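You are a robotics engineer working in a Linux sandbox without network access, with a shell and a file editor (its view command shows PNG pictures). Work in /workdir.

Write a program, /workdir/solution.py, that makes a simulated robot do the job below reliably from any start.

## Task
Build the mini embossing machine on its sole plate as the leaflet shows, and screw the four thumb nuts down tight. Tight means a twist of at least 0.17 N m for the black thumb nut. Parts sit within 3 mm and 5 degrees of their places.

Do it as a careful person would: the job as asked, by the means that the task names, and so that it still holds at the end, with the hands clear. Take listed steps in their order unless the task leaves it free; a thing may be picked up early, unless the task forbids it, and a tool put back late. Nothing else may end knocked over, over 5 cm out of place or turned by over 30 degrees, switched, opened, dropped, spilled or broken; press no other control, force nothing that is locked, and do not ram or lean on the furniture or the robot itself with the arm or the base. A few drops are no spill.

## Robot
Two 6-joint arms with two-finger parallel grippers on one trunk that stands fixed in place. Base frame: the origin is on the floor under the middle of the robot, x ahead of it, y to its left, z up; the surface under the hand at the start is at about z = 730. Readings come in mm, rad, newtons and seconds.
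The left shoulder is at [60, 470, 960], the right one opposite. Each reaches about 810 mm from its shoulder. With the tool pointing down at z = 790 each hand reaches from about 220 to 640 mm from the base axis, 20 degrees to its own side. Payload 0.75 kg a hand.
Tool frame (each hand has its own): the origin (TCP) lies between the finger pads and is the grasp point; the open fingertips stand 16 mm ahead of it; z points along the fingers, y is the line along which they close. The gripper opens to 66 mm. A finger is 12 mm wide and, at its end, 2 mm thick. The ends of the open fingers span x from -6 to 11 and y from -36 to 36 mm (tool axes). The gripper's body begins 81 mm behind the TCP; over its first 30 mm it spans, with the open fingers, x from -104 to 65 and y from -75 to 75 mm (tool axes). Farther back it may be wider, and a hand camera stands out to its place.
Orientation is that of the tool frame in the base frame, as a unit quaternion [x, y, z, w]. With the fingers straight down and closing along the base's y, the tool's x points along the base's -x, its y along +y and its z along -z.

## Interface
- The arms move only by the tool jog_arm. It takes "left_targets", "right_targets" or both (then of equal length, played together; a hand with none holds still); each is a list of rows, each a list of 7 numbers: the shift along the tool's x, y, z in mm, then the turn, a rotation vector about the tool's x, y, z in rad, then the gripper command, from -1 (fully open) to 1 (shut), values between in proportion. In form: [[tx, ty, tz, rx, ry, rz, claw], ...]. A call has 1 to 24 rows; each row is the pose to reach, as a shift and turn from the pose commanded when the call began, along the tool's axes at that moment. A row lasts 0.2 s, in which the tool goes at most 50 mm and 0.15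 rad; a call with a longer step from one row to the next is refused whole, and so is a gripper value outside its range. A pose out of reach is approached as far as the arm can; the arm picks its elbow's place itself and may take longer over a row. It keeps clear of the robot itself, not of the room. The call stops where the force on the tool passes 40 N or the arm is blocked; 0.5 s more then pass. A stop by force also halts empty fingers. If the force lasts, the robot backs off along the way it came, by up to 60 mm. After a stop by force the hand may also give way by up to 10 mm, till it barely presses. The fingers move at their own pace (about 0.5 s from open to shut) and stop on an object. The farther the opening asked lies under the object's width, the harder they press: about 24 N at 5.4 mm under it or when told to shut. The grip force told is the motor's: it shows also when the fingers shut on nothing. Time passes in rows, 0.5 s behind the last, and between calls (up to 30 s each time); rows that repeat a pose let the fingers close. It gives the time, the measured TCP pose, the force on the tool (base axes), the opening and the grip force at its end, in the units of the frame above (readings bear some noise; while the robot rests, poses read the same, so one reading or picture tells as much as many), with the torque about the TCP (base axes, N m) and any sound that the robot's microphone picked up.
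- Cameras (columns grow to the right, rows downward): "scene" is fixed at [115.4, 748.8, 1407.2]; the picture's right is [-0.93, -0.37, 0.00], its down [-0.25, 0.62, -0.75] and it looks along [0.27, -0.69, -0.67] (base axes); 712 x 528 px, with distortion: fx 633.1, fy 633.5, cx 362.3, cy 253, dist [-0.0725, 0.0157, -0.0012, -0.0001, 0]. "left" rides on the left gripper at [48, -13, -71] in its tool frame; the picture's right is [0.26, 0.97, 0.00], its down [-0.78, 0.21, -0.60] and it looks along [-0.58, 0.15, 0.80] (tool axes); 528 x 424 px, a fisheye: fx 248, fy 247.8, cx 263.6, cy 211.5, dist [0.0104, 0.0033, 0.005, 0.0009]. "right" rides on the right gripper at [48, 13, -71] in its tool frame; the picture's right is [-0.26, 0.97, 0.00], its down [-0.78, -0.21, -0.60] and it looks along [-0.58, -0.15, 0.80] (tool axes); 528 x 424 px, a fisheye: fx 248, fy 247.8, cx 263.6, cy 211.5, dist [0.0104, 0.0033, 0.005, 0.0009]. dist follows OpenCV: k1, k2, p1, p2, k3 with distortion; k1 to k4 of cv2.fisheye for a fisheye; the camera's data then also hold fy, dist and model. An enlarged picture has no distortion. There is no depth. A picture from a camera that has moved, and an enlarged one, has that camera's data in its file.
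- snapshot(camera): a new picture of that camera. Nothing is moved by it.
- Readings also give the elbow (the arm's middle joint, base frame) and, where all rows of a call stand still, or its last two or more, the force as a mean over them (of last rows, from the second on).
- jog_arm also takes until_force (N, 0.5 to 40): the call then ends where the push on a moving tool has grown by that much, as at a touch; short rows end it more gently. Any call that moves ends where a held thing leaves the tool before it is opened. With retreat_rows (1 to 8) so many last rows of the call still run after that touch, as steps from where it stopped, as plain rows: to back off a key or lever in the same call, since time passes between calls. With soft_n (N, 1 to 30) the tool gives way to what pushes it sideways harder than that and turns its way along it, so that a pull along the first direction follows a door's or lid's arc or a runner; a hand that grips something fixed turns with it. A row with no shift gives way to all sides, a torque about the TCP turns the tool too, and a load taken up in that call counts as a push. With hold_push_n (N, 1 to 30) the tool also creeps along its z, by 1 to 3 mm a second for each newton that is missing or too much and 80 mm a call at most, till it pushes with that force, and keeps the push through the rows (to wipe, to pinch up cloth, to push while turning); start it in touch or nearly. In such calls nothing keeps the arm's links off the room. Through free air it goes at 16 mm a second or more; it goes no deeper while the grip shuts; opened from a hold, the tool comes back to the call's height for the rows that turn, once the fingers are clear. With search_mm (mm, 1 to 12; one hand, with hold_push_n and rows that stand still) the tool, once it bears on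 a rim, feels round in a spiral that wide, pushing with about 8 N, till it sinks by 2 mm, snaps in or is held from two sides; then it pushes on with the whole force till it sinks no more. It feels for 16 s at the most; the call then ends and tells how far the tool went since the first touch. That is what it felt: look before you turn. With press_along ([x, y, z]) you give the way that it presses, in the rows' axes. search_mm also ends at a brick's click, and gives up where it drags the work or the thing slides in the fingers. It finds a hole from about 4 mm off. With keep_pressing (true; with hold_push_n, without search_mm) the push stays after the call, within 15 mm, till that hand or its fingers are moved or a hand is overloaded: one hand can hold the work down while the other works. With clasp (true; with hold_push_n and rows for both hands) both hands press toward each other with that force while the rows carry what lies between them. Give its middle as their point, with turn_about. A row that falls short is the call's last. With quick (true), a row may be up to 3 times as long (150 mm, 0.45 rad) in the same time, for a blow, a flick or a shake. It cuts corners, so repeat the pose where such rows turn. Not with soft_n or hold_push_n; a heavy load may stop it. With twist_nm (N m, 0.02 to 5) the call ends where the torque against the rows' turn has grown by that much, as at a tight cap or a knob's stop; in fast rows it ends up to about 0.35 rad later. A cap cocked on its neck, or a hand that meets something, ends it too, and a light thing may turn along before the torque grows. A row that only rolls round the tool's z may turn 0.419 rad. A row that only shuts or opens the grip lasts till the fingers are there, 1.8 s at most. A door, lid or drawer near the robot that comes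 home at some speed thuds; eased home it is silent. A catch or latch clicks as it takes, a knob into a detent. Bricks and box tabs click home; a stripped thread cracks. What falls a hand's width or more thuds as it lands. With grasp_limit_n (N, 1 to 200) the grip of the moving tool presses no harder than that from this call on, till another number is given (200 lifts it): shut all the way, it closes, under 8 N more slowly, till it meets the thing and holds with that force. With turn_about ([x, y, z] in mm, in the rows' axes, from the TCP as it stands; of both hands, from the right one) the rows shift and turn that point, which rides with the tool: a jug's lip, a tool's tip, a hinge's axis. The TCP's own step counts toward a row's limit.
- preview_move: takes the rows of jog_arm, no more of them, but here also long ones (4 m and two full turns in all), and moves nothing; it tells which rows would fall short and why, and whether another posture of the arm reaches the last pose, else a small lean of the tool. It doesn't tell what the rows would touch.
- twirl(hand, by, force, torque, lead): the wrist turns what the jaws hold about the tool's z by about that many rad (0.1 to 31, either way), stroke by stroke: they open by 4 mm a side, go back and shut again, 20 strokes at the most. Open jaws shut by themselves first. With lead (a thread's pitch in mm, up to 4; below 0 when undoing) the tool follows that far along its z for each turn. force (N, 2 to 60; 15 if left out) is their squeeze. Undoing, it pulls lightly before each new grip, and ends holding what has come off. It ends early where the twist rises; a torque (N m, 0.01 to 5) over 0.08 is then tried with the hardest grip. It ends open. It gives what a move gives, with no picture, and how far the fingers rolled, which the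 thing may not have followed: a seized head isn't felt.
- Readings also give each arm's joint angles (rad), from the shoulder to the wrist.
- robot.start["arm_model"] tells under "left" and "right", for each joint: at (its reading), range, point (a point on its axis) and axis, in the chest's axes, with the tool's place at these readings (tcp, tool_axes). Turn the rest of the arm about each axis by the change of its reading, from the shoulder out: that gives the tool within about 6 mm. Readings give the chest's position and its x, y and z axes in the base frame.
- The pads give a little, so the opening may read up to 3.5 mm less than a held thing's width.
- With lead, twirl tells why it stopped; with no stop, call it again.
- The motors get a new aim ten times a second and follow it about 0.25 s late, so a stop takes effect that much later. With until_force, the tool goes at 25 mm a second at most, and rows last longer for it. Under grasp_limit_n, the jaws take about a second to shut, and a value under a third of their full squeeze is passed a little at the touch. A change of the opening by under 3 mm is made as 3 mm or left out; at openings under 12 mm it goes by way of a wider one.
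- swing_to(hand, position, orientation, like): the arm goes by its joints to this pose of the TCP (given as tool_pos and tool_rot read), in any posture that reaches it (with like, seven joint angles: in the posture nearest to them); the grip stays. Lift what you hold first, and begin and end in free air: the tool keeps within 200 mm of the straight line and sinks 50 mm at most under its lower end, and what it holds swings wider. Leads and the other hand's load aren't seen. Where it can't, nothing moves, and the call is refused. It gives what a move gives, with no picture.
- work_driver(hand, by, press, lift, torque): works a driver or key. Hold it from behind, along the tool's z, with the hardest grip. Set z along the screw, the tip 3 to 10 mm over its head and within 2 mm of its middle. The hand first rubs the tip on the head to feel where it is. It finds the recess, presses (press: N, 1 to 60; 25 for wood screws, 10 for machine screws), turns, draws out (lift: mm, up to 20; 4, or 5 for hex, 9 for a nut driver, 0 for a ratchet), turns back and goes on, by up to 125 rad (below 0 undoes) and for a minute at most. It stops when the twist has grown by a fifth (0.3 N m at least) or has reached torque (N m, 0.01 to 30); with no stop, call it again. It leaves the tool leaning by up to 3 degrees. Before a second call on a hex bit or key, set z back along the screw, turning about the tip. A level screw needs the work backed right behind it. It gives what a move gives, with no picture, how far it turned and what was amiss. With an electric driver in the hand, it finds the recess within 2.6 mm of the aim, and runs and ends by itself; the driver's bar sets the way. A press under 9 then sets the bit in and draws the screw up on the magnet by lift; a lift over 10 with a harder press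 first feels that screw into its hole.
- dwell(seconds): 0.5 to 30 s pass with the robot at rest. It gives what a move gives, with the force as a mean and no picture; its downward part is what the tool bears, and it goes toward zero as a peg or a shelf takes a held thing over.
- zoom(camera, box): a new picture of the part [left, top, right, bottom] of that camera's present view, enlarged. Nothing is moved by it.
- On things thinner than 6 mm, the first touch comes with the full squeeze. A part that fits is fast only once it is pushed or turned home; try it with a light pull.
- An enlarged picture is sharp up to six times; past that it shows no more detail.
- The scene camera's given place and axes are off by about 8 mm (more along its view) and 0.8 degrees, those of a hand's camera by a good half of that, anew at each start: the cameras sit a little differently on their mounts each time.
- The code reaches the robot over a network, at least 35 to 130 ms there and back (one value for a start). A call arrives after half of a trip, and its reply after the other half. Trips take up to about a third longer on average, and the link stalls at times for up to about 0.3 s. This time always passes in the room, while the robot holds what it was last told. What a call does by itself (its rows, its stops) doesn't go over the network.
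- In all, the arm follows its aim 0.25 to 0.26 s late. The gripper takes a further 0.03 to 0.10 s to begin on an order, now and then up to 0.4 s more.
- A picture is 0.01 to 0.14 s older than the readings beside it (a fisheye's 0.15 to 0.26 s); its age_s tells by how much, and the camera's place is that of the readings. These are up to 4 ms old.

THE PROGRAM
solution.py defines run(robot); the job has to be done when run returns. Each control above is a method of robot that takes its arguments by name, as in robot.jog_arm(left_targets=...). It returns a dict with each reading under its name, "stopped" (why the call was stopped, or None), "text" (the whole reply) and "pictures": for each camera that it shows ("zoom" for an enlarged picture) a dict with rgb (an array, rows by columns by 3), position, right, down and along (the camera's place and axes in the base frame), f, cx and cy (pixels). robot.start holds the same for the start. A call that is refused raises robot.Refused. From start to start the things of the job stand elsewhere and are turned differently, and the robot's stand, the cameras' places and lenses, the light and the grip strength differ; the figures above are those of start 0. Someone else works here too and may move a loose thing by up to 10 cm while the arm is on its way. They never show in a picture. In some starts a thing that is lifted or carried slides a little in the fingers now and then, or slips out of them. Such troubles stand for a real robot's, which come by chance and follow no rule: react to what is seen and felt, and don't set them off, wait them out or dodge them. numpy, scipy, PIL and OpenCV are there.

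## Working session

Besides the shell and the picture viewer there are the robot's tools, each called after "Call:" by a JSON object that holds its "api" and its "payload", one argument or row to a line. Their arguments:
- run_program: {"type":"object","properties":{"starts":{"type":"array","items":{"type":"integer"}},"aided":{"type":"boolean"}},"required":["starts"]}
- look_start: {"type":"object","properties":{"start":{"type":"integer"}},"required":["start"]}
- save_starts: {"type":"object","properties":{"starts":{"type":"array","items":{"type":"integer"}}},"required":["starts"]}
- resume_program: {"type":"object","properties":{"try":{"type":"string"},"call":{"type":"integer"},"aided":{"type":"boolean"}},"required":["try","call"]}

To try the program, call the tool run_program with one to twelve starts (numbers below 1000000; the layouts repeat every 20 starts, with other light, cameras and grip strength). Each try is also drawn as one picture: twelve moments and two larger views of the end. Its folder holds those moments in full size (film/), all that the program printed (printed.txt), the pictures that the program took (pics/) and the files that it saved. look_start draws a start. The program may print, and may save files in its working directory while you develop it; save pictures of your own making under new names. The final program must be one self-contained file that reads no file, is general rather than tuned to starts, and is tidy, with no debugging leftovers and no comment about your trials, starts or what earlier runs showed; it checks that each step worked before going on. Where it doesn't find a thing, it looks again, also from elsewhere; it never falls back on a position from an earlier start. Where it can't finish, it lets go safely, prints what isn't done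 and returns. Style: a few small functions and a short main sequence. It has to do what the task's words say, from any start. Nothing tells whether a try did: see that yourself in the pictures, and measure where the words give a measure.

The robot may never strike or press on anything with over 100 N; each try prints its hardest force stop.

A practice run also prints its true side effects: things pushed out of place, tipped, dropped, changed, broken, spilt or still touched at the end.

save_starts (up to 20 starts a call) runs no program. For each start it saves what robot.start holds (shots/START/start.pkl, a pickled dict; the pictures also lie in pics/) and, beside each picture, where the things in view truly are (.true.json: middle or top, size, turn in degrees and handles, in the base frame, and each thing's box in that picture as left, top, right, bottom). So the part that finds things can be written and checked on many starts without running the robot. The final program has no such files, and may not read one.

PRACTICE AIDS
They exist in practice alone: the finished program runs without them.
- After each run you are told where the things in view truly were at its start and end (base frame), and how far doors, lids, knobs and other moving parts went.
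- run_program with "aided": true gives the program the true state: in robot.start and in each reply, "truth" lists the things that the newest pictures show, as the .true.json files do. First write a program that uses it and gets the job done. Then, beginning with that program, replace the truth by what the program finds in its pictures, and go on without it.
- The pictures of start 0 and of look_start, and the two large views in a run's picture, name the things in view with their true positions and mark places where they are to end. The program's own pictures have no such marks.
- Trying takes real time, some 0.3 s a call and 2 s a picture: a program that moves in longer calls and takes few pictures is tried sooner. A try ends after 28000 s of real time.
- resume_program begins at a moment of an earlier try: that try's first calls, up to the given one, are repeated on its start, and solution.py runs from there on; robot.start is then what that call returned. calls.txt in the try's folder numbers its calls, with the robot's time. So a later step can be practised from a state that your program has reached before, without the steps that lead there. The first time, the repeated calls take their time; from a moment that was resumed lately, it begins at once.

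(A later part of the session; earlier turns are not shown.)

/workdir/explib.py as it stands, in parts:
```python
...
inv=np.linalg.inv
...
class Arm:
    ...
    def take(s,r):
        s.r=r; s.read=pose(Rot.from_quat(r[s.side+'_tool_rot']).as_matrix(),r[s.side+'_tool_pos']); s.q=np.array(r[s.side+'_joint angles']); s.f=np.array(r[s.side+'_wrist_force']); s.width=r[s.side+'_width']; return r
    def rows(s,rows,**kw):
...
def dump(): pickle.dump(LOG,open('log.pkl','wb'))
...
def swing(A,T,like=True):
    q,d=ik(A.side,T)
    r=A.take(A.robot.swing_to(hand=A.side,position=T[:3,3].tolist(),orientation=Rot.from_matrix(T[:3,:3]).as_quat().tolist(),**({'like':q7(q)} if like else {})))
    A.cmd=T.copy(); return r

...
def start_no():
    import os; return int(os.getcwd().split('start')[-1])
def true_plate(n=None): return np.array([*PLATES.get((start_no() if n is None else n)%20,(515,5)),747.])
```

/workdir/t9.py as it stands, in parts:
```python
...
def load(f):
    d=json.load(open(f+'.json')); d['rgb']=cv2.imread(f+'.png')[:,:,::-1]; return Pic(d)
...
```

View /workdir/tmp/m.png

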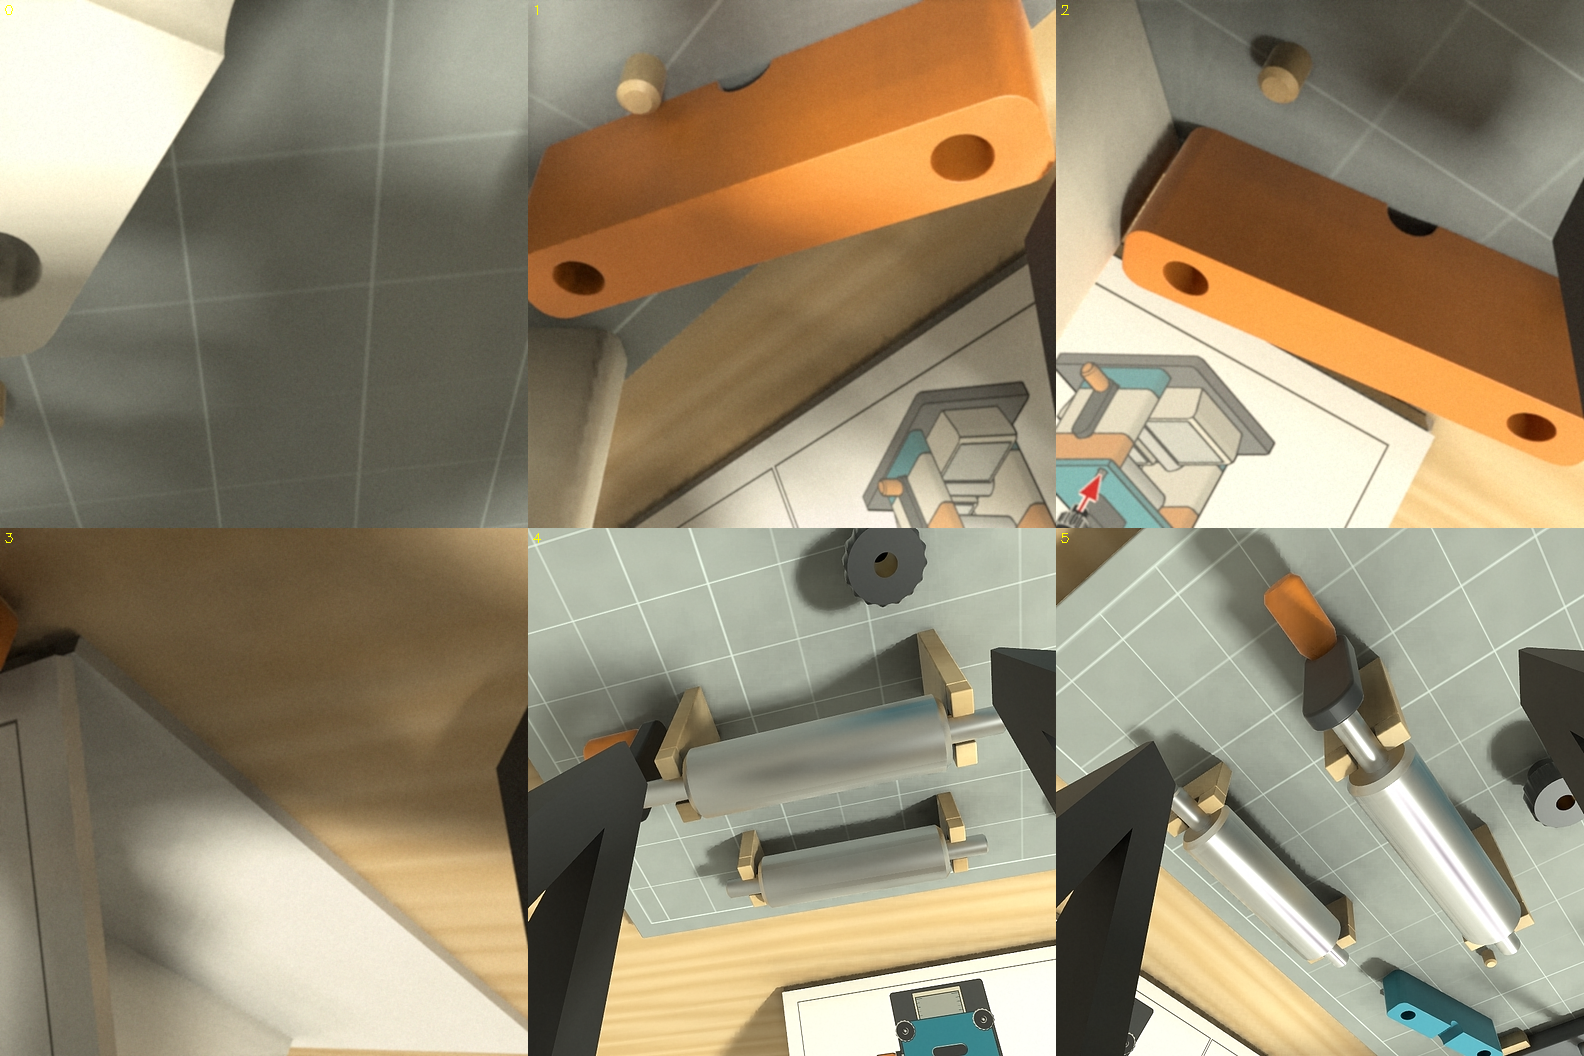

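```bash
mkdir -p /workdir/src && cd /workdir && cat > src/a_geometry.py <<'E'
"""Builds the mini embossing machine with two soft arms and their hand cameras.

Lengths are in mm. The world frame has its origin on the mat, under the middle of the sole plate,
and its axes along the mat's grid. Each arm calibrates itself against that grid. Parts are found
by fitting their edges to pictures, and every move of a part is planned from a set of grasps.
"""
import itertools

import cv2
import numpy as np
from numpy.linalg import inv, norm
from scipy.optimize import least_squares
from scipy.spatial import ConvexHull
from scipy.spatial.transform import Rotation

X, Y, Z = np.eye(3)


class Trouble(Exception):
    """A step did not work."""


# ---------------------------------------------------------------- geometry

def pose(shift=(0, 0, 0), turn=(0, 0, 0)):
    """4 x 4 poses from shifts and rotation vectors; both may be stacks."""
    shift, turn = np.broadcast_arrays(np.asarray(shift, float), np.asarray(turn, float))
    out = np.zeros(shift.shape[:-1] + (4, 4))
    out[..., :3, :3] = Rotation.from_rotvec(turn.reshape(-1, 3).copy()).as_matrix().reshape(turn.shape + (3,))
    out[..., :3, 3], out[..., 3, 3] = shift, 1
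    return out


def spin(axis, degrees):
    return pose(turn=np.radians(degrees)[..., None] * axis)


def vector(poses):
    """Shift and rotation vector of poses, as six numbers each."""
    turn = Rotation.from_matrix(poses[..., :3, :3].reshape(-1, 3, 3)).as_rotvec()
    return np.concatenate([poses[..., :3, 3], turn.reshape(poses.shape[:-2] + (3,))], -1)


def apply(poses, points):
    return points @ poses[..., :3, :3].swapaxes(-1, -2) + (poses[..., None, :3, 3] if poses.ndim > 2 else poses[:3, 3])


def combos(*stacks):
    """All products of one pose from each stack."""
    out = np.eye(4)[None]
    for stack in stacks:
        out = (out[:, None] @ np.reshape(stack, (-1, 4, 4))).reshape(-1, 4, 4)
    return out


def unit(v):
    return v / (norm(v, axis=-1, keepdims=True) + 1e-12)


def lattice(*axes):
    return np.array(list(itertools.product(*axes)), float)


def gap(a, b):
    """Distance (mm) and angle (degrees) between poses."""
    step = vector(inv(a) @ b)
    return norm(step[..., :3], axis=-1), np.degrees(norm(step[..., 3:], axis=-1))


def line(start, end):
    """Closely spaced poses on the straight way between two poses."""
    step = vector(inv(start) @ end)
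    steps = np.linspace(0, step, int(max(norm(step[:3]) / 2, norm(step[3:]) / .01)) + 2)[1:]
    return start @ pose(steps[:, :3], steps[:, 3:])
E
cat > src/b_shapes.py <<'E'


# ---------------------------------------------------------------- the parts

def ring(radius, count=24):
    angles = (np.arange(count) + .5) * 2 * np.pi / count
    return radius * np.c_[np.cos(angles), np.sin(angles)]


def rounded(length, width, radius):
    corners = ring(radius, 16)
    return corners + np.sign(corners) * [length / 2 - radius, width / 2 - radius]


def prism(outline, low, high, axis=2):
    return np.vstack([np.insert(np.asarray(outline, float), axis, end, axis=1) for end in (low, high)])


def circle(radius, centre, normal):
    points = np.insert(ring(radius, 16), 2, 0, axis=1) + centre
    return np.vstack([points, points[:1]]), normal


class Shape:
    """Convex solids and lines drawn on their faces, cut into short edges that a picture can show."""

    def __init__(self, solids, marks=()):
        self.corners, self.planes, pieces, skin = np.vstack(solids), [], [], []
        for points in solids:
            hull = ConvexHull(points)
            normals = hull.equations[:, :3]
            self.planes.append(np.unique(hull.equations.round(3), axis=0))
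            for face, corners in enumerate(hull.simplices):
                a, b, c = points[corners]
                shares = lattice(*(np.linspace(0, 1, int(norm(end - a) / 2.5) + 2) for end in (b, c)))
                skin.append(a + shares[shares.sum(1) < 1.001] @ [b - a, c - a])
                for k, other in enumerate(hull.neighbors[face]):
                    if other > face and normals[face] @ normals[other] < .9995:
                        pieces += self.cut(*points[np.delete(corners, k)], normals[face], normals[other])
        for points, normal in marks:
            for a, b in zip(points, points[1:]):
                pieces += self.cut(a, b, normal, normal)
        self.middles, self.steps, self.side_a, self.side_b = np.array(pieces).transpose(1, 0, 2)
        fold = (self.side_a * self.side_b).sum(1)
        self.sharp = (fold < .8) | (fold > .9999)
        skin = np.vstack([self.corners, self.middles, *skin])
        self.skin = skin[np.unique(np.round(skin / 4), axis=0, return_index=True)[1]]

    @staticmethod
    def cut(a, b, side_a, side_b):
        count = int(norm(b - a) / 4) + 1
        return [(a + (b - a) * (k + .5) / count, (b - a) / count, side_a, side_b) for k in range(count)]

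    def hides(self, eye, points, grow=-.3):
        """Which points the shape, grown by so much, hides from the eye."""
        hidden = np.zeros(len(points), bool)
        for planes in self.planes:
            slope = (points - eye) @ planes[:, :3].T + 1e-9
            share = (grow - planes[:, 3] - planes[:, :3] @ eye) / slope
            hidden |= np.where(slope < 0, share, 0).max(1) < np.where(slope > 0, share, 1).min(1).clip(max=1)
        return hidden

    def edges(self, eye):
        """Indices of the edge pieces that show from the eye."""
        sight = self.middles - eye
        a, b = (self.side_a * sight).sum(1) < 0, (self.side_b * sight).sum(1) < 0
        index = np.nonzero((a != b) | (self.sharp & a))[0]
        return index[~self.hides(eye, self.middles[index])]


GRID = 25
BOARD = np.array([[-185, -370], [135, 370]])
TABLE = -17
ROD_TOP = 110
RODS = lattice((-28, 28), (-46, 46), (0,))
BRACKETS = [lattice(sx * np.array(xs), sy * np.array(ys), (0, 7)) for sx in (-1, 1) for sy in (-1, 1)
            for xs, ys in (((73.5, 80.5), (36.5, 63.5)), ((53.5, 80.5), (56.5, 63.5)))]
PLATE = Shape([prism(rounded(146, 112, 6), 0, 10), *BRACKETS, *(prism(ring(3, 12), 10, ROD_TOP) + rod for rod in RODS),
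               *(prism(ring(3, 12), 10, 17) + pin for pin in lattice((-48, 48), (-18, 18), (0,)))])
E
cat > src/c_pictures.py <<'E'


# ---------------------------------------------------------------- pictures

class Picture:
    """A hand camera's picture, with the camera's pose in the world."""

    def __init__(self, data, camera):
        self.rgb, self.camera = np.asarray(data['rgb']), camera
        self.focal = np.array([data['f'], data.get('fy', data['f'])])
        self.centre = np.array([data['cx'], data['cy']])
        self.fisheye = np.r_[1, data['dist']][::-1] if data.get('model') == 'fisheye' else None

    def project(self, points):
        local = apply(inv(self.camera), points)
        if self.fisheye is None:
            return local[..., :2] / np.maximum(local[..., 2:], 1e-3) * self.focal + self.centre
        angle = np.arctan2(norm(local[..., :2], axis=-1, keepdims=True), local[..., 2:])
        return unit(local[..., :2]) * angle * np.polyval(self.fisheye, angle ** 2) * self.focal + self.centre

    def rays(self, pixels):
        """Directions in the camera's frame."""
        flat = (pixels - self.centre) / self.focal
        angle = radius = norm(flat, axis=-1, keepdims=True)
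        if self.fisheye is None:
            angle = np.arctan(radius)
        else:
            for _ in range(5):
                angle = radius / np.polyval(self.fisheye, angle ** 2)
        return np.concatenate([unit(flat) * np.sin(angle), np.cos(angle)], -1)

    def on_level(self, pixels, height):
        """The world points at that height which the pixels show."""
        rays, eye = self.rays(pixels) @ self.camera[:3, :3].T, self.camera[:3, 3]
        return eye + rays * (height - eye[2]) / np.minimum(rays[..., 2:], -1e-3)

    def inside(self, pixels, margin=0):
        return ((pixels >= margin) & (pixels < np.array(self.rgb.shape[1::-1]) - 1 - margin)).all(-1)


def blur(image, sigma):
    return cv2.GaussianBlur(image, (0, 0), sigma)


def slope(image, dx, dy):
    return cv2.Sobel(image, cv2.CV_32F, dx, dy, ksize=3, scale=(dx + dy) / 8)


def grid_lines(picture):
    """Points on thin bright lines over grey, and the lines' directions there."""
    rgb = picture.rgb.astype(np.float32)
    grey = blur(np.log(rgb.mean(2) + 25), 1.1)
    gx, gy, xx, yy, xy = (slope(grey, *order) for order in ((1, 0), (0, 1), (2, 0), (0, 2), (1, 1)))
    weight = np.clip(np.hypot((xx - yy) / 2, xy) - (xx + yy) / 2, 0, .02) ** 2 / (np.hypot(yy - xx, 2 * xy) + 1e-9)
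    angle = np.arctan2(blur(-2 * xy * weight, 2.5), blur((yy - xx) * weight, 2.5)) / 2
    nx, ny = np.cos(angle), np.sin(angle)
    curve = xx * nx * nx + 2 * xy * nx * ny + yy * ny * ny
    offset = -(gx * nx + gy * ny) / np.minimum(curve, -1e-6)
    colour, smooth = blur(rgb, 2), blur(grey, 2.5)
    good = ((curve < -.003) & (abs(offset) * np.maximum(abs(nx), abs(ny)) < .5) & (colour.mean(2) > 45)
            & (colour[..., 0] < 1.2 * colour[..., 2]) & (colour[..., 0] > .7 * colour[..., 2])
            & (np.hypot(slope(smooth, 1, 0), slope(smooth, 0, 1)) < .015))
    _, labels, stats, _ = cv2.connectedComponentsWithStats(good.astype(np.uint8))
    good &= (stats[:, cv2.CC_STAT_AREA] >= 6)[labels]
    normals = np.c_[nx[good], ny[good]]
    return np.argwhere(good)[:, ::-1] + offset[good][:, None] * normals, normals[:, ::-1] * [1, -1]


def wrap(value, period=GRID):
    return (value + period / 2) % period - period / 2


def rough_camera(camera, rays, planes):
    """Turns the camera till the lines run along x or y, then shifts it till they fall on the grid."""
    turn, each = camera[:3, :3], np.arange(len(rays))
    for scale in (.15, .12, .1, .07, .05, .04, .03, .03):
        normals, sight = planes @ turn.T, rays @ turn.T
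        errors = normals[:, :2] / np.sqrt(1 - sight[:, :2] ** 2)
        along = abs(errors).argmin(1)
        weight = 1 / (1 + (errors[each, along] / scale) ** 2) ** 2
        jacobian = np.cross(normals, np.eye(3)[along]) / np.sqrt(1 - sight[each, along, None] ** 2)
        step = np.linalg.solve(jacobian.T * weight @ jacobian + 2 * np.eye(3), jacobian.T * weight @ errors[each, along])
        turn = pose(turn=-step)[:3, :3] @ turn
    heights, best = camera[2, 3] + np.arange(-35, 35, 1.), (-1, camera)
    for tilt in pose(turn=lattice((-.03, 0, .03), (-.03, 0, .03), (0,)))[:, :3, :3]:
        sight = rays @ (tilt @ turn).T
        waves = np.exp(-2j * np.pi / GRID * np.outer(heights, sight[each, 1 - along] / sight[:, 2]).astype(np.float32))
        sums = waves @ ((weight * sight[:, 2] ** 4)[:, None] * np.eye(2)[1 - along])
        k = abs(sums).sum(1).argmax()
        if abs(sums[k]).sum() > best[0]:
            found = pose([*camera[:2, 3] + wrap(-np.angle(sums[k]) * GRID / 2 / np.pi - camera[:2, 3]), heights[k]])
            found[:3, :3] = tilt @ turn
            best = abs(sums[k]).sum(), found
    return best[1]


def fit_grid(picture, rough):
    """Corrects the picture's camera pose by the mat's grid. Tells how many line points agree."""
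    pixels, directions = grid_lines(picture)
    reach = 60 if rough else 3
    spots = picture.on_level(pixels, 0)
    keep = (norm(spots - picture.camera[:3, 3], axis=1) < 2.2 * picture.camera[2, 3]) & (
        (spots[:, :2] > BOARD[0] + 10 - reach) & (spots[:, :2] < BOARD[1] - 10 + reach)).all(1)
    if keep.sum() < 60:
        return 0
    rays = picture.rays(pixels[keep])
    planes = unit(np.cross(rays, picture.rays(pixels[keep] + directions[keep])))
    camera = rough_camera(picture.camera, rays, planes) if rough else picture.camera
    skew = (planes @ camera[:3, :3].T)[:, :2]
    axis, straight = np.eye(3)[abs(skew).argmax(1)], abs(skew).min(1) < .2
    prior, moved = np.diag(1 / np.repeat((10, .1) if rough else (1, .004), 3) ** 2), np.zeros(6)
    for scale in (5, 4, 3, 2, 1.5, 1.2, .8, .5, .5, .5)[0 if rough else 2:]:
        sight = rays @ camera[:3, :3].T
        length = camera[2, 3] / -sight[:, 2:]
        across = axis - Z * (axis * sight).sum(1, keepdims=True) / sight[:, 2:]
        zoom = picture.focal[0] / (length * norm(across, axis=1, keepdims=True))
        errors = wrap(((camera[:3, 3] + sight * length) * axis).sum(1)) * zoom[:, 0]
        jacobian = np.c_[across, np.cross(sight * length, across)] * zoom
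        weight = straight / (1 + (errors / scale) ** 2) ** 2
        step = -np.linalg.solve(jacobian.T * weight @ jacobian + prior, jacobian.T * weight @ errors + prior @ moved)
        moved += step
        camera = pose(camera[:3, 3] + step[:3], step[3:]) @ pose(-camera[:3, 3]) @ camera
    agree = int((weight > .25).sum())
    if agree < max(60, .45 * straight.sum()):
        return 0
    picture.camera = camera
    return agree
E
cat > t10.py <<'E'
import pickle,numpy as np,time
exec(''.join(open(f'src/{f}.py').read() for f in ('a_geometry','b_shapes','c_pictures')))
from explib import true_plate
np.set_printoptions(precision=2,suppress=True,linewidth=200)
old=pickle.load(open('tmp/cal.pkl','rb'))
for n in (0,17,4):
    L=pickle.load(open(f'runs/009_start{n}/log.pkl','rb')); P=true_plate(n)
    for side in ('left','right'):
      out=[];t=time.time()
      for e,o in zip([e for e in L if e['tag']=='cal' and e['side']==side],old[n,side]):
        p=Picture(e['pic'],pose(-P)@o[1]); a=fit_grid(p,True); d=gap(p.camera,pose(-P)@o[2])[1]
        out.append(f'{a}/{d:.1f}')
      print(n,side,' '.join(out),(time.time()-t)/26)
E
timeout 300 python3 t10.py
```

```text
0 left 2057/0.1 1849/0.0 2281/0.1 1436/3.0 1883/0.0 1553/0.0 2186/0.0 1828/0.2 1564/4.1 1866/0.0 2249/0.0 2070/0.0 1679/0.2 2149/0.1 2314/0.0 1888/0.0 2203/0.0 2528/0.0 2324/0.0 2506/0.0 1876/0.1 2160/0.0 1924/0.0 2451/0.0 2118/0.0 2608/0.0 0.1365651167356051
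0 right 1790/0.0 2056/0.0 2193/0.1 3161/0.1 2278/0.0 2623/0.1 2309/0.0 3273/0.0 2343/0.0 2927/0.0 2796/0.0 2385/0.0 2130/0.0 2756/0.0 2491/0.0 1720/0.1 1967/0.1 2168/0.1 2528/0.0 2419/0.1 3123/0.0 2575/0.0 2530/0.0 1973/0.0 2505/0.0 2372/0.0 0.12301526619837834
17 left 2105/0.3 2147/0.2 2393/0.0 1139/0.2 1845/0.0 1897/0.0 1936/0.1 1965/0.0 2168/0.1 2182/0.1 1899/0.0 1968/0.0 2534/0.0 2672/0.0 2412/0.2 2757/0.0 2622/0.0 2808/0.1 2015/2.9 1693/1.1 2252/0.8 2073/0.0 2599/0.0 2213/0.0 2746/0.0 2348/0.0 0.1552519523180448
17 right 1743/0.0 2468/0.1 1837/0.0 1979/0.0 2322/0.0 1864/0.0 2211/0.0 2393/0.0 2029/0.0 1612/0.1 1767/0.0 2384/0.0 1997/0.0 1391/0.1 1791/1.0 1727/0.0 1842/0.0 2020/0.0 0/3.0 1993/0.1 2103/0.0 2204/0.1 1636/0.1 2147/0.0 2006/0.0 1972/0.0 0.15216909922086275
4 left 1638/0.1 1495/0.1 1196/3.3 2041/0.1 1901/0.0 2535/0.0 2802/0.1 2061/0.0 1715/0.0 2549/0.0 2126/0.0 2637/0.0 2351/0.1 2159/0.0 2407/0.3 1920/0.1 1926/0.0 2657/0.1 2620/0.0 1231/6.8 1368/0.0 2671/0.0 2143/0.0 1945/0.2 2125/0.0 1590/0.0 0.12378437702472393
4 right 1771/0.0 2061/0.0 1826/0.0 2119/0.0 1860/0.0 2013/0.0 1903/0.0 1963/0.0 1893/0.0 2441/0.0 1956/0.0 1766/0.0 1996/0.0 2370/0.0 2111/0.0 2053/0.1 2221/0.0 2029/0.8 1140/0.0 2088/0.0 1947/0.0 1755/0.4 2354/0.0 1551/0.0 1679/0.0 2566/0.0 0.1325000707919781
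```

```bash
cd /workdir && cat > src/d_arm.py <<'E'


# ---------------------------------------------------------------- the arms

UPPER_ARM, FOREARM, HAND = 305.9, 300, 200
LIMITS = np.array([[-2.9, .18, .27, -2.95, .3, -2.95], [2.9, 2.6, 2.6, 2.95, 2.1, 2.95]])
OPEN = 66
TIP = np.array([2, 0, 16])
SAFE_HEIGHT = 138
HAND_BOXES = np.array([[[-21, -76, -103], [21, 76, -76]], [[-34, -45, -230], [34, 45, -96]],
                       [[36, -32, -130], [73, 32, -64]], [[0, -32, -140], [73, 32, -94]],
                       [[-111, -26, -140], [0, 26, -97]]], np.float32)
# Spread of the calibration's numbers: shoulder place and tilt, joint offsets, camera mount.
SPREAD = np.r_[100, 100, 8, .005, .005, .02, .012, .012, .04, .04, .04, 4, 4, 7, .008, .008, .008]


def forward(joints):
    """Tool poses, from the shoulder, for azimuth, elevation, elbow bend and the wrist's roll, pitch and roll."""
    out = np.eye(4)
    for k, (axis, length) in enumerate(zip((Z, -Y, Y, X, Y, X), (0, UPPER_ARM, FOREARM, 0, HAND, 0))):
        out = out @ pose(turn=joints[..., k, None] * axis) @ pose(length * X)
    return out @ spin(Y, 90)


def inverse(tools):
    x, y, z, place = (tools[..., :3, k] for k in range(4))
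    wrist = place - HAND * z
    azimuth = np.arctan2(wrist[..., 1], wrist[..., 0])
    bend = np.arccos(np.clip(((wrist ** 2).sum(-1) - UPPER_ARM ** 2 - FOREARM ** 2) / (2 * UPPER_ARM * FOREARM), -1, 1))
    elevation = (np.arctan2(wrist[..., 2], norm(wrist[..., :2], axis=-1))
                 + np.arctan2(FOREARM * np.sin(bend), UPPER_ARM + FOREARM * np.cos(bend)))
    rise = elevation - bend
    fore = np.stack([np.cos(rise) * np.cos(azimuth), np.cos(rise) * np.sin(azimuth), np.sin(rise)], -1)
    side = np.stack([-np.sin(azimuth), np.cos(azimuth), 0 * azimuth], -1)
    return np.stack([azimuth, elevation, bend, np.arctan2((z * side).sum(-1), (z * np.cross(side, fore)).sum(-1)),
                     np.arccos(np.clip((z * fore).sum(-1), -1, 1)),
                     np.arctan2((y * fore).sum(-1), -(x * fore).sum(-1))], -1)


def finger(opening, sign, length=70):
    """Corners of a finger, in the tool's frame."""
    return np.array([[TIP[0] + x * (4.5 + .35 * back), sign * (opening / 2 + y), TIP[2] - back]
                     for back in (0, length) for x in (-1, 1) for y in (.115 * back, min(2 + .49 * back, 28.5))])


def hand_corners(opening):
    return np.vstack([finger(opening, -1), finger(opening, 1), *(lattice(*box.T) for box in HAND_BOXES)])


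class Arm:
    """One arm with its camera. It takes and gives true poses in the world."""

    def __init__(self, robot, side):
        self.robot, self.side, start = robot, side, robot.start
        self.shoulder = np.add(start['chest position'], start['arm_model'][side]['point'][1])
        self.expected = np.r_[self.shoulder - (450, 0, 730 - TABLE), np.zeros(14)]
        self.errors, self.local, self.fixes = self.expected.copy(), np.eye(4), []
        self.opening, self.load = OPEN, np.zeros((0, 3))
        self.update(start)
        data = start['pictures'][side]
        camera = pose(data['position'] - self.shoulder,
                      Rotation.from_matrix(np.array([data['right'], data['down'], data['along']]).T).as_rotvec())
        self.given_mount = inv(self.read) @ camera
        self.lens = Picture(data, self.camera)

    def update(self, reply):
        def reading(name):
            return np.array(reply[f'{self.side}_{name}'], float)
        self.read = pose(reading('tool_pos') - self.shoulder, Rotation.from_quat(reading('tool_rot')).as_rotvec())
        self.joints, self.width = inverse(self.read), float(reading('width'))
        self.force, self.moment, self.stopped = reading('wrist_force'), reading('moment'), reply['stopped']

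    def model(self, joints, errors):
        return pose(errors[:3], [*errors[3:5], 0]) @ forward(joints + errors[5:11])

    def mount(self, errors):
        return self.given_mount @ pose(errors[11:14], errors[14:])

    @property
    def tool(self):
        return self.local @ self.model(self.joints, self.errors)

    @property
    def camera(self):
        return self.tool @ self.mount(self.errors)

    def solve(self, tools):
        """The joint readings at which the tool truly stands at these poses."""
        return inverse(inv(self.local @ pose(self.errors[:3], [*self.errors[3:5], 0])) @ tools) - self.errors[5:11]

    def slack(self, tools):
        """How far (rad) these poses are inside the joints' limits."""
        joints = self.solve(tools)
        return np.minimum(joints - LIMITS[0], LIMITS[1] - joints).min(-1)

    def calibrate(self, afresh=False):
        """Fits the arm's errors to all camera poses that the grid gave. The first of them tells which cell is which."""
        joints, seen = map(np.array, zip(*self.fixes))

        def misfit(errors, spread):
            cameras = self.model(joints, errors) @ self.mount(errors)
            shift = seen[:, :3, 3] - cameras[:, :3, 3]
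            shift[1:, :2] = wrap(shift[1:, :2])
            shift[1:, :2] /= spread
            return np.r_[shift.ravel() / .5, vector(inv(cameras) @ seen)[:, 3:].ravel() / .0025,
                         (errors - self.expected) / SPREAD]
        for spread in (1e3, 10, 3, 1) if afresh else (1,):
            self.errors = least_squares(misfit, self.errors, x_scale=SPREAD, args=(spread,), max_nfev=25 if afresh else 4,
                                        loss='soft_l1' if spread > 10 else 'cauchy', f_scale=2).x

    def snapshot(self):
        return Picture(self.robot.snapshot(camera=self.side)['pictures'][self.side], self.camera)

    def look(self):
        """Takes a picture and lets the grid in it correct where the arm believes it is."""
        picture = self.snapshot()
        if fit_grid(picture, rough=False) or fit_grid(picture, rough=True):
            if gap(picture.camera, self.camera)[0] < 6:
                self.fixes.append((self.joints, picture.camera))
                self.calibrate()
                self.local = picture.camera @ inv(self.model(self.joints, self.errors) @ self.mount(self.errors))
        picture.camera = self.lens.camera = self.camera
        return picture

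    def zoom(self, point, span):
        """An enlarged picture of so many mm around a point."""
        self.lens.camera = self.camera
        half = np.clip(self.lens.focal[0] * span / 2 / norm(point - self.camera[:3, 3]), 36, 170)
        middle = np.clip(self.lens.project(point), half, np.array(self.lens.rgb.shape[1::-1]) - half)
        box = [int(v) for v in np.r_[middle, middle].round() + int(half) * np.array([-1, -1, 1, 1])]
        return Picture(self.robot.zoom(camera=self.side, box=box)['pictures']['zoom'], self.camera)

    def jog(self, rows, **options):
        claw = 1 - 2 * self.opening / OPEN
        targets = [[*map(float, row), float(claw)] for row in rows]
        self.update(self.robot.jog_arm(**{f'{self.side}_targets': targets}, **options))

    def follow(self, path, pace=40, **options):
        """Drives through closely spaced joint readings, at most so many mm a row. False if it was stopped."""
        ahead = forward(path)
        for _ in range(20):
            steps, rows = vector(inv(self.read) @ ahead), [np.zeros(6)]
            while len(steps) and len(rows) < 24 and norm(rows[-1][3:]) < 2.7:
                sizes = np.maximum(norm((steps - rows[-1])[:, :3], axis=1) / pace, norm((steps - rows[-1])[:, 3:], axis=1) / .14)
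                count = np.r_[sizes > 1, True].argmax()
                rows.append(steps[count - 1] if count else rows[-1] + (steps[0] - rows[-1]) / sizes[0])
                steps, ahead = steps[count:], ahead[count:]
            self.jog(rows[1:] + rows[-1:], **options)
            if self.stopped or not len(ahead):
                break
        return not self.stopped

    def move(self, tool, **options):
        """A straight move."""
        return self.follow(self.solve(line(self.tool, tool)), **options)

    def settle(self, tool, within=.6, tries=5):
        """Corrects the pose till the soft joints have brought the tool there."""
        for _ in range(tries):
            distance, angle = gap(self.tool, tool)
            if max(distance, angle * .7) < within or not self.move(tool, pace=25):
                break
        return not self.stopped

    def lowest(self, tools):
        return apply(tools, np.vstack([hand_corners(OPEN), self.load]))[..., 2].min(-1)

    def raised(self, tool):
        """The pose lifted over everything on the table, and drawn in where the arm needs that."""
        lifted = pose(Z * max(SAFE_HEIGHT - self.lowest(tool), 0)) @ tool
        inward = unit((self.errors[:3] - tool[:3, 3] + HAND * tool[:3, 2]) * [1, 1, 0])
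        choices = pose(np.arange(0, 100, 5)[:, None] * inward) @ lifted
        return choices[(self.solve(choices)[:, 2] > LIMITS[0, 2]).argmax()]

    def travel(self, tool):
        """Goes up, over and down to a pose."""
        start, end = self.raised(self.tool), self.raised(tool)
        shares = np.linspace(0, 1, 300)[:, None]
        for hump in np.arange(0, .8, .04):
            over = self.solve(start) * (1 - shares) + self.solve(end) * shares
            over[:, 1:3] += hump * np.sin(np.pi * shares) ** .7 * [1, .6]
            if self.lowest(self.model(over[::6], self.errors)).min() > SAFE_HEIGHT - 6:
                break
        path = np.vstack([self.solve(line(self.tool, start)), over])
        if not (self.follow(path) and (gap(end, tool)[0] < 1 or self.move(tool, pace=30))):
            raise Trouble(f'the {self.side} arm met something on its way')

    def grip(self, opening, **options):
        self.opening = opening
        self.jog(np.zeros((2, 6)), **options)

    def viewpoints(self, point, distance):
        """Poses in reach from which the camera sees a point from above, clear of the fingers, and their slants."""
        ray = self.lens.rays(self.lens.centre - [0, 55])
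        aimed = pose(turn=np.cross(ray, Z) / norm(ray[:2]) * np.arccos(ray[2])) @ inv(self.mount(self.errors))
        slants = np.radians(np.vstack([[0, 0], ring(12, 8), ring(24, 8), ring(36, 12)]))
        tools = combos(pose(point, np.c_[slants, 0 * slants[:, 0]]), spin(Z, np.arange(0, 360, 20)),
                       pose(distance * Z, np.pi * X) @ aimed)
        good = (self.slack(tools) > .12) & (self.lowest(tools) > SAFE_HEIGHT - 10)
        return tools[good], np.repeat(norm(slants, axis=1), 18)[good]

    def view(self, point, distance=260, unlike=()):
        """Goes to see a point: steeply and with little travel, or else as unlike some earlier joint readings as may be."""
        for farther in (0, 30, 60):
            tools, slants = self.viewpoints(np.asarray(point, float), distance + farther)
            if len(tools):
                joints = self.solve(tools)
                cost = 6 * slants + abs(joints - self.joints).max(1)
                for earlier in unlike:
                    cost += 8 * np.exp(-norm((joints - earlier) * [0, 0, 0, 1.5, 1.5, .7], axis=1))
                self.travel(tools[cost.argmin()])
                return True
        return False

    def park(self):
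        sign = np.sign(self.shoulder[1])
        home = np.array([-.3 * sign, 1.3, 1.5, 0, 1.2, np.clip(self.joints[5], -2.5, 2.5)])
        if abs(self.joints - home).max() > .15:
            self.travel(self.model(home, self.errors))
E
cat > dev.py <<'E'
import numpy as np,pickle
np.set_printoptions(precision=2,suppress=True,linewidth=200)
import glob
def source(): return ''.join(open(f).read() for f in sorted(glob.glob('/workdir/src/*.py')))
def load():
    import types,sys
    open('/workdir/machine.py','w').write(source()); sys.modules.pop('machine',None)
    import machine; return machine
class Fake:
    def __init__(s,n): s.start=pickle.load(open(f'/workdir/shots/{n}/start.pkl','rb'))
if __name__=='__main__': load()
E
cat > t11.py <<'E'
import pickle,numpy as np,time,dev
dev.load()
from machine import *
from explib import true_plate
for n in (0,17,4):
    L=pickle.load(open(f'runs/009_start{n}/log.pkl','rb')); P=true_plate(n)
    for side in ('left','right'):
      A=Arm(dev.Fake(n),side); A.expected[:3]=A.shoulder-P; fx=[]
      for e in [e for e in L if e['tag']=='cal' and e['side']==side]:
        q=inverse(pose(-A.shoulder)@e['read']); assert gap(forward(q),pose(-A.shoulder)@e['read'])[0]<1e-3
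        p=Picture(e['pic'],A.model(q,A.expected)@A.given_mount)
        if fit_grid(p,True): fx.append((q,p.camera))
      A.fixes=fx; A.errors=A.expected.copy(); A.calibrate(True); full=A.errors.copy()
      Q=np.array([f[0] for f in fx]); S=np.array([f[1] for f in fx]); M=A.model(Q,full)@A.mount(full); d=S[:,:3,3]-M[:,:3,3]; d[:,:2]=wrap(d[:,:2])
      print(n,side,len(fx),'res',np.sort(norm(d,axis=1))[[len(d)//2,-3,-2,-1]],np.sort(gap(S,M)[1])[[len(d)//2,-3,-2,-1]],full[:3]-A.expected[:3],np.degrees(full[3:11]),full[11:14])
      for k in (0,6,12,18):
        A.fixes=fx[k:k+7]; A.errors=A.expected.copy(); t=time.time(); A.calibrate(True)
        d=(A.model(Q,A.errors)-A.model(Q,full))[:,:3,3]; d[:,:2]=wrap(d[:,:2]); print('    tcp err',np.median(norm(d,axis=1)).round(2),norm(d,axis=1).max().round(2),'mount',A.errors[11:14]-full[11:14],round(time.time()-t,2))
E
timeout 300 python3 t11.py
```

```text
0 left 26 res [0.52 0.94 1.74 3.03] [0.12 0.27 0.28 0.6 ] [-2.7   0.67  0.12] [-0.12  0.08 -0.28 -0.1  -0.2   0.58 -0.66  2.13] [ 4.35  2.27 -1.07]
    tcp err 1.35 1.52 mount [-0.24  0.57 -1.31] 0.18
    tcp err 0.31 0.55 mount [-0.25 -0.17  0.03] 0.16
    tcp err 0.35 0.69 mount [-0.05  0.06 -0.03] 0.19
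    tcp err 0.9 1.03 mount [ 0.14 -0.41  0.74] 0.19
0 right 26 res [0.38 0.66 0.7  1.1 ] [0.1  0.14 0.14 0.19] [ 5.39  1.1  -0.52] [-0.    0.07  0.17  0.12  0.14 -0.63  1.39  0.17] [-2.92  2.52  0.97]
    tcp err 0.55 0.75 mount [-0.14 -0.06  0.48] 0.19
    tcp err 0.32 0.59 mount [-0.22 -0.08  0.37] 0.18
    tcp err 0.27 0.61 mount [ 0.29 -0.21  0.  ] 0.19
    tcp err 0.95 1.08 mount [ 0.12  0.26 -0.91] 0.19
17 left 26 res [0.43 0.83 1.16 6.53] [0.11 0.2  0.21 1.45] [-11.64  -3.31  -0.43] [ 0.4   0.41 -1.43  0.15 -0.46  4.43 -2.92 -1.19] [ 2.16 -1.87 -7.64]
    tcp err 0.33 0.99 mount [-0.01  0.08 -0.05] 0.2
    tcp err 0.47 0.94 mount [ 0.05  0.01 -0.26] 0.18
    tcp err 0.19 0.54 mount [ 0.01 -0.03  0.12] 0.18
    tcp err 1.05 1.18 mount [-0.11 -0.36  0.86] 0.14
17 right 26 res [0.48 0.83 0.85 0.97] [0.11 0.17 0.17 0.18] [6.45 0.1  0.1 ] [ 0.04 -0.13 -0.18 -0.39 -0.28  0.29  2.31 -1.79] [ 1.98 -0.35 -1.58]
    tcp err 0.55 0.78 mount [-0.04  0.34 -0.5 ] 0.12
    tcp err 0.43 0.79 mount [-0.1   0.05 -0.36] 0.13
    tcp err 0.42 0.56 mount [-0.2  -0.22  0.06] 0.15
    tcp err 1.89 2.49 mount [ 0.15  0.65 -1.75] 0.18
4 left 26 res [0.53 1.15 3.67 9.08] [0.1  0.24 0.65 1.87] [  8.87 -23.25  -0.9 ] [-0.15 -0.38  0.58 -0.04  0.48 -2.03  1.88  4.06] [ -0.14   6.99 -17.59]
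    tcp err 0.31 0.44 mount [-0.22  0.14 -0.34] 0.2
    tcp err 0.26 0.45 mount [ 0.22 -0.11 -0.03] 0.15
    tcp err 2.42 2.55 mount [-0.15 -0.72  2.24] 0.15
    tcp err 0.56 0.82 mount [-0.22  0.15 -0.27] 0.17
4 right 26 res [0.48 0.76 0.9  1.45] [0.1  0.19 0.2  0.26] [ 2.99 -0.6  -0.77] [ 0.   -0.25 -0.02 -0.49 -0.41  0.16  1.34 -0.71] [ 0.43  2.25 -6.5 ]
    tcp err 0.74 1.13 mount [ 0.34  0.57 -0.46] 0.16
    tcp err 0.69 1.24 mount [-0.11  0.03 -0.54] 0.16
    tcp err 0.11 0.17 mount [ 0.03 -0.14  0.03] 0.13
    tcp err 0.78 0.88 mount [-0.23 -0.37  0.54] 0.11
```

```bash
cd /workdir && cat > src/e_finding.py <<'E'


# ---------------------------------------------------------------- finding things

def edge_maps(picture):
    """For eight directions, how clearly an edge runs that way at each pixel. Thin bright lines don't count."""
    image = blur(cv2.morphologyEx(blur(np.sqrt(picture.rgb + np.float32(8)), .7), cv2.MORPH_OPEN, np.ones((3, 3))), .8)
    gx, gy = slope(image, 1, 0), slope(image, 0, 1)
    xx, yy, xy = (gx * gx).sum(2), (gy * gy).sum(2), (gx * gy).sum(2)
    rise = np.array([np.sqrt(abs(xx * s * s - 2 * xy * s * c + yy * c * c))
                     for s, c in zip(np.sin(np.arange(8) * np.pi / 8), np.cos(np.arange(8) * np.pi / 8))])
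    return np.tanh(np.maximum(rise - np.roll(rise, 4, 0), 0) / .3)


def find_plate(picture):
    """The grid crossing on which the sole plate stands, if the picture shows it."""
    maps, eye = edge_maps(picture), picture.camera[:3, 3]
    crossings = np.round(eye / GRID) * GRID * [1, 1, 0] + GRID * lattice(range(-10, 11), range(-10, 11), (0,))
    index = PLATE.edges(300 * Z)
    index = index[PLATE.middles[index, 2] < 11]
    pixels, ends = (picture.project(crossings[:, None] + PLATE.middles[index] + k * PLATE.steps[index]) for k in (0, 1))
    bins = np.round(np.arctan2(*(ends - pixels).T[::-1]).T * 8 / np.pi).astype(int) % 8
    seen = picture.inside(pixels)
    u, v = (pixels.round().astype(int) * seen[..., None]).transpose(2, 0, 1)
    scores = (maps[bins, v, u] * seen).mean(1)
    second, best = np.sort(scores)[-2:]
    print('plate', best, second)
    return crossings[scores.argmax()] if best > .25 and best > 1.25 * second else None


def calibrate(arm):
    """Finds the sole plate, makes it the origin, and learns the arm's errors from a round of views."""
    sign = np.sign(arm.shoulder[1])
    for spot in ((0, 30), (50, -50), (-50, 110), (60, 60), (-60, -50), (0, 180), (0, -130)):
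        if arm.view([spot[0], sign * spot[1], 0], 250):
            picture = arm.snapshot()
            plate = find_plate(picture) if fit_grid(picture, rough=True) else None
            if plate is not None:
                break
    else:
        raise Trouble(f'the {arm.side} camera does not find the sole plate')
    arm.expected[:3] -= plate
    arm.errors = arm.expected.copy()
    arm.fixes = [(arm.joints, pose(-plate) @ picture.camera)]
    for spot in ((-110, 60), (0, 140), (-80, 250), (40, 260), (-110, 150), (-40, 60), (-20, 200), (-100, 220), (0, 100)):
        arm.calibrate(afresh=True)
        if len(arm.fixes) == 7:
            return
        if arm.view([spot[0], sign * spot[1], 0], 250, unlike=[joints for joints, _ in arm.fixes]):
            picture = arm.snapshot()
            if fit_grid(picture, rough=True):
                arm.fixes.append((arm.joints, picture.camera))
    raise Trouble(f'the {arm.side} camera does not see the grid')
E
cat > t12.py <<'E'
import pickle,numpy as np,time,dev
dev.load()
from machine import *
from explib import true_plate
for n in (0,17,4):
    L=pickle.load(open(f'runs/009_start{n}/log.pkl','rb')); P=true_plate(n)
    for side in ('left','right'):
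      A=Arm(dev.Fake(n),side); A.expected[:3]=A.shoulder-P; fx=[]
      for e in [e for e in L if e['tag']=='cal' and e['side']==side][:8]:
        q=inverse(pose(-A.shoulder)@e['read'])
        p=Picture(e['pic'],A.model(q,A.expected)@A.given_mount)
        if fit_grid(p,True): print(n,side,p.project(np.zeros(3)).round(),end=' '); print('     ',find_plate(p))
E
timeout 300 python3 t12.py | paste - - 
```

```text
0 left [186. 212.] plate 0.27879764654345074 0.2704332863644204	      None
0 left [183. 153.] plate 0.6715790725070009 0.3159990003339564	      [0. 0. 0.]
0 left [283. 124.] plate 0.7264545966309663 0.32445412470460466	      [25.  0.  0.]
0 left [236. 223.] plate 0.6271509231288723 0.3626308090665939	      [  0. -25.   0.]
0 left [362. 107.] plate 0.6424793932556404 0.43650174469572645	      [0. 0. 0.]
0 left [239. 297.] plate 0.31596939744174285 0.28108683312597504	      None
0 left [262. 123.] plate 0.7260987695510759 0.3115366613077444	      [0. 0. 0.]
0 left [227. 218.] plate 0.6363521664345493 0.33186384091176196	      [0. 0. 0.]
0 right [193. 383.] plate 0.31891827038176934 0.30534601177512594	      None
0 right [288. 215.] plate 0.7774633998530378 0.4176031858744848	      [0. 0. 0.]
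0 right [147.  54.] plate 0.5690443088994903 0.2757965972521263	      [0. 0. 0.]
0 right [316. 146.] plate 0.6441005930843572 0.31899990868851286	      [0. 0. 0.]
0 right [293.  14.] plate 0.5283325294956758 0.320465144830245	      [0. 0. 0.]
0 right [231. 115.] plate 0.6861104198508151 0.3144078937044061	      [-25.   0.   0.]
0 right [274.  22.] plate 0.5657052717844889 0.28521653346497333	      [0. 0. 0.]
0 right [303. 163.] plate 0.6413933352235698 0.36218666512276637	      [0. 0. 0.]
17 left [180. 208.] plate 0.30527914068701595 0.2943155032676661	      None
17 left [205. 174.] plate 0.6113663002071221 0.3557036191228509	      [25. 25.  0.]
17 left [300. 116.] plate 0.7190343527878481 0.3153868950954992	      [25. 25.  0.]
17 left [235. 197.] plate 0.487523065459797 0.3277902090300785	      [ 25. -25.   0.]
17 left [235. 300.] plate 0.2561353120498762 0.25259421709202196	      None
17 left [221. 223.] plate 0.5685299214689998 0.31742888587498036	      [0. 0. 0.]
17 left [221. 201.] plate 0.6263708622316528 0.347547223188897	      [25.  0.  0.]
17 left [458. 181.] plate 0.6387948145872278 0.34051516144601884	      [ 0. 25.  0.]
17 right [137.  59.] plate 0.5981355511235339 0.31422348306728654	      [0. 0. 0.]
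17 right [306. 144.] plate 0.6392440188495581 0.3442166881819322	      [0. 0. 0.]
17 right [292.  15.] plate 0.5135679865469842 0.2733239708951461	      [0. 0. 0.]
17 right [226. 111.] plate 0.6614431514447076 0.3216815544538049	      [-25.   0.   0.]
17 right [285. 154.] plate 0.6263604128308269 0.3597220672461389	      [0. 0. 0.]
17 right [250. 249.] plate 0.32265127402074534 0.2961367075621495	      None
17 right [373. 183.] plate 0.5431897409779991 0.29903294550791365	      [0. 0. 0.]
17 right [110. 233.] plate 0.295201631251473 0.27983189004011916	      None
4 left [205. 214.] plate 0.2589961140483537 0.24668416809464808	      None
4 left [251. 216.] plate 0.6435417127372484 0.34768417110522415	      [  0. -25.   0.]
4 left [250. 295.] plate 0.3129800166632472 0.2855165566190312	      None
4 left [243. 222.] plate 0.6951221624086585 0.31625995852004174	      [0. 0. 0.]
4 left [452. 172.] plate 0.6878898769700253 0.31376053737834	      [0. 0. 0.]
4 left [398.  70.] plate 0.7652960636704609 0.31780356968639717	      [0. 0. 0.]
4 left [248. 243.] plate 0.6938112036589535 0.3194752115811304	      [  0. -25.   0.]
4 left [218. 256.] plate 0.33332693584489276 0.27195149181816686	      None
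4 right [148. 117.] plate 0.674244560060617 0.39101780210326004	      [0. 0. 0.]
4 right [156.  56.] plate 0.32657128230300375 0.3032756284346464	      None
4 right [310.  82.] plate 0.6668646676989173 0.4193917798070416	      [ 0. 25.  0.]
4 right [189. 231.] plate 0.4406696445330767 0.34154596047607283	      [0. 0. 0.]
4 right [224. 152.] plate 0.7008887115468555 0.3911231167909174	      [0. 0. 0.]
4 right [293. 220.] plate 0.6366909056608371 0.414036432374888	      [0. 0. 0.]
4 right [341.  94.] plate 0.6917196080883543 0.4016306512817725	      [0. 0. 0.]
4 right [231.  31.] plate 0.5340955795556431 0.32971456412284306	      [0. 0. 0.]
```

```bash
cd /workdir && df -h . | tail -1; sed -i "/print('plate', best, second)/d; s/best > .25 and best > 1.25/best > .45 and best > 1.25/" src/e_finding.py && cat >> dev.py <<'E'

import json,cv2,os,time,signal,traceback
class Proxy:
    """counts calls, so that logged pictures can be matched with pics/NNN_*.png"""
    def __init__(s,robot): s.r=robot; s.start=robot.start; s.Refused=robot.Refused; s.n=0; s.t=0; s.last=robot.start
    def __getattr__(s,name):
        def f(**kw):
            s.n+=1; out=getattr(s.r,name)(**kw); s.t=out.get('time_s',s.t); s.last=out; return out
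        return f
PICS=[]; TAG=['']
def hook(m,robot,seconds):
    def stop(*a): raise SystemExit('watchdog')
    signal.signal(signal.SIGALRM,stop); signal.alarm(seconds)
    P=Proxy(robot)
    for name in ('snapshot','zoom'):
        def wrap(f,name=name):
            def g(arm,*a,**k):
                p=f(arm,*a,**k); p.n=P.n; p.file=f'{P.n:03d}_{"zoom" if name=="zoom" else arm.side}'
                PICS.append(dict(file=p.file,side=arm.side,tag=TAG[0],camera=p.camera,opening=arm.width,tool=arm.tool,joints=arm.joints,ref=__import__('weakref').ref(p))); return p
            return g
        setattr(m.Arm,name,wrap(getattr(m.Arm,name)))
    look=m.Arm.look
    def look2(arm):
        p=look(arm); PICS[-1].update(camera=p.camera,tool=arm.tool); return p
    m.Arm.look=look2
    return P
def save(**extra): pickle.dump(dict(pics=[{k:v for k,v in p.items() if k!='ref'} for p in PICS],**extra),open('log.pkl','wb'))
def picture(m,run,e):
    f=f'/workdir/runs/{run}/pics/{e["file"]}'; d=json.load(open(f+'.json')); d['rgb']=cv2.imread(f+'.png')[:,:,::-1].copy()
    p=m.Picture(d,e['camera']); p.entry=e; return p
def things(n):
    from explib import true_plate
    out=[]
    for f in glob.glob(f'/workdir/shots/{n%20}/pics/*.true.json'):
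        for t in json.load(open(f))['things']:
            if not any(o['name']==t['name'] and o['centre']==t['centre'] for o in out): out.append(t)
    for t in out: t['at']=np.array(t['centre'])-true_plate(n)
    return out
def draw(m,p,items,k=1,im=None,col=(0,0,255)):
    if im is None: im=cv2.resize(p.rgb[:,:,::-1],None,fx=k,fy=k,interpolation=cv2.INTER_CUBIC)
    for sh,T in items:
        i=sh.edges(m.apply(np.linalg.inv(T),p.camera[:3,3]))
        a,b=[(p.project(m.apply(T,sh.middles[i]+sg*sh.steps[i]*.3))+.5)*k-.5 for sg in(-1,1)]
        for u,v in zip(a,b):
            if np.abs(u).max()<5000 and np.abs(v).max()<5000: cv2.line(im,tuple((u*16).astype(int)),tuple((v*16).astype(int)),col,1,cv2.LINE_AA,4)
    return im
E
sed -i "s/^if __name__=='__main__': load()$//" dev.py; echo "if __name__=='__main__': load()" >> dev.py; python3 dev.py
cat > solution.py <<'E'
import sys,os; os.environ['OPENBLAS_NUM_THREADS']='1'; sys.path.insert(0,'/workdir')
import dev,machine as m,numpy as np,time
from explib import start_no
def run(robot):
    robot=dev.hook(m,robot,900); t0=time.time()
    arms=[m.Arm(robot,s) for s in ('left','right')]
    try:
        arms[1].park()
        for a in arms:
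            sg=np.sign(a.shoulder[1]); dev.TAG[0]='cal'
            m.calibrate(a); print(a.side,robot.t,a.shoulder-a.errors[:3],np.degrees(a.errors[5:11]),a.errors[11:14])
            for spot in ((-90,90),(60,110),(50,330),(-100,340)):
                if not a.view([spot[0],sg*spot[1],0],270): print('no view',spot); continue
                dev.TAG[0]='survey'; c=a.camera; p=a.look(); print('  fix',*np.round(m.gap(c,p.camera),2),end='')
                for t in dev.things(start_no()):
                    if 'plate' in t['name'] or 'board' in t['name']: continue
                    if np.linalg.norm(t['at'][:2]-[spot[0],sg*spot[1]])<170:
                        dev.TAG[0]=t['name']; a.zoom(t['at']+np.random.uniform(-10,10,3),150); dev.PICS[-1]['truth']=t
            print(); a.park()
    finally:
        dev.save(arms=[(a.errors,a.expected,a.fixes) for a in arms]); print('real',round(time.time()-t0),'cpu',round(time.process_time()))
E
python3 - <<'E'
import dev; m=dev.load()
import numpy as np
for n in range(20): print(n,len([t for t in dev.things(n) if 'plate' not in t['name'] and 'board' not in t['name']]),end='; ')
a=m.Arm(dev.Fake(1),'left'); print(a.tool, [len(a.viewpoints(np.array([x,y,0.]),250)[0]) for x,y in ((0,30),(130,110),(120,330),(-100,340))])
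print(a.model(np.array([-.3,1.3,1.5,0,1.2,0]),a.errors))
E
```

```text
/dev/vda        252G  1.8G   80G   3% /
0 15; 1 15; 2 15; 3 15; 4 15; 5 15; 6 15; 7 15; 8 15; 9 15; 10 15; 11 15; 12 15; 13 15; 14 15; 15 15; 16 15; 17 15; 18 15; 19 15; [[ -1.     0.    -0.01 -89.6 ]
 [ -0.     1.     0.01 212.7 ]
 [  0.01   0.01  -1.   276.2 ]
 [  0.     0.     0.     1.  ]] [81, 52, 135, 204]
[[ -0.94   0.3    0.16   1.54]
 [  0.29   0.96  -0.05 348.88]
 [ -0.17   0.    -0.99 250.96]
 [  0.     0.     0.     1.  ]]
```

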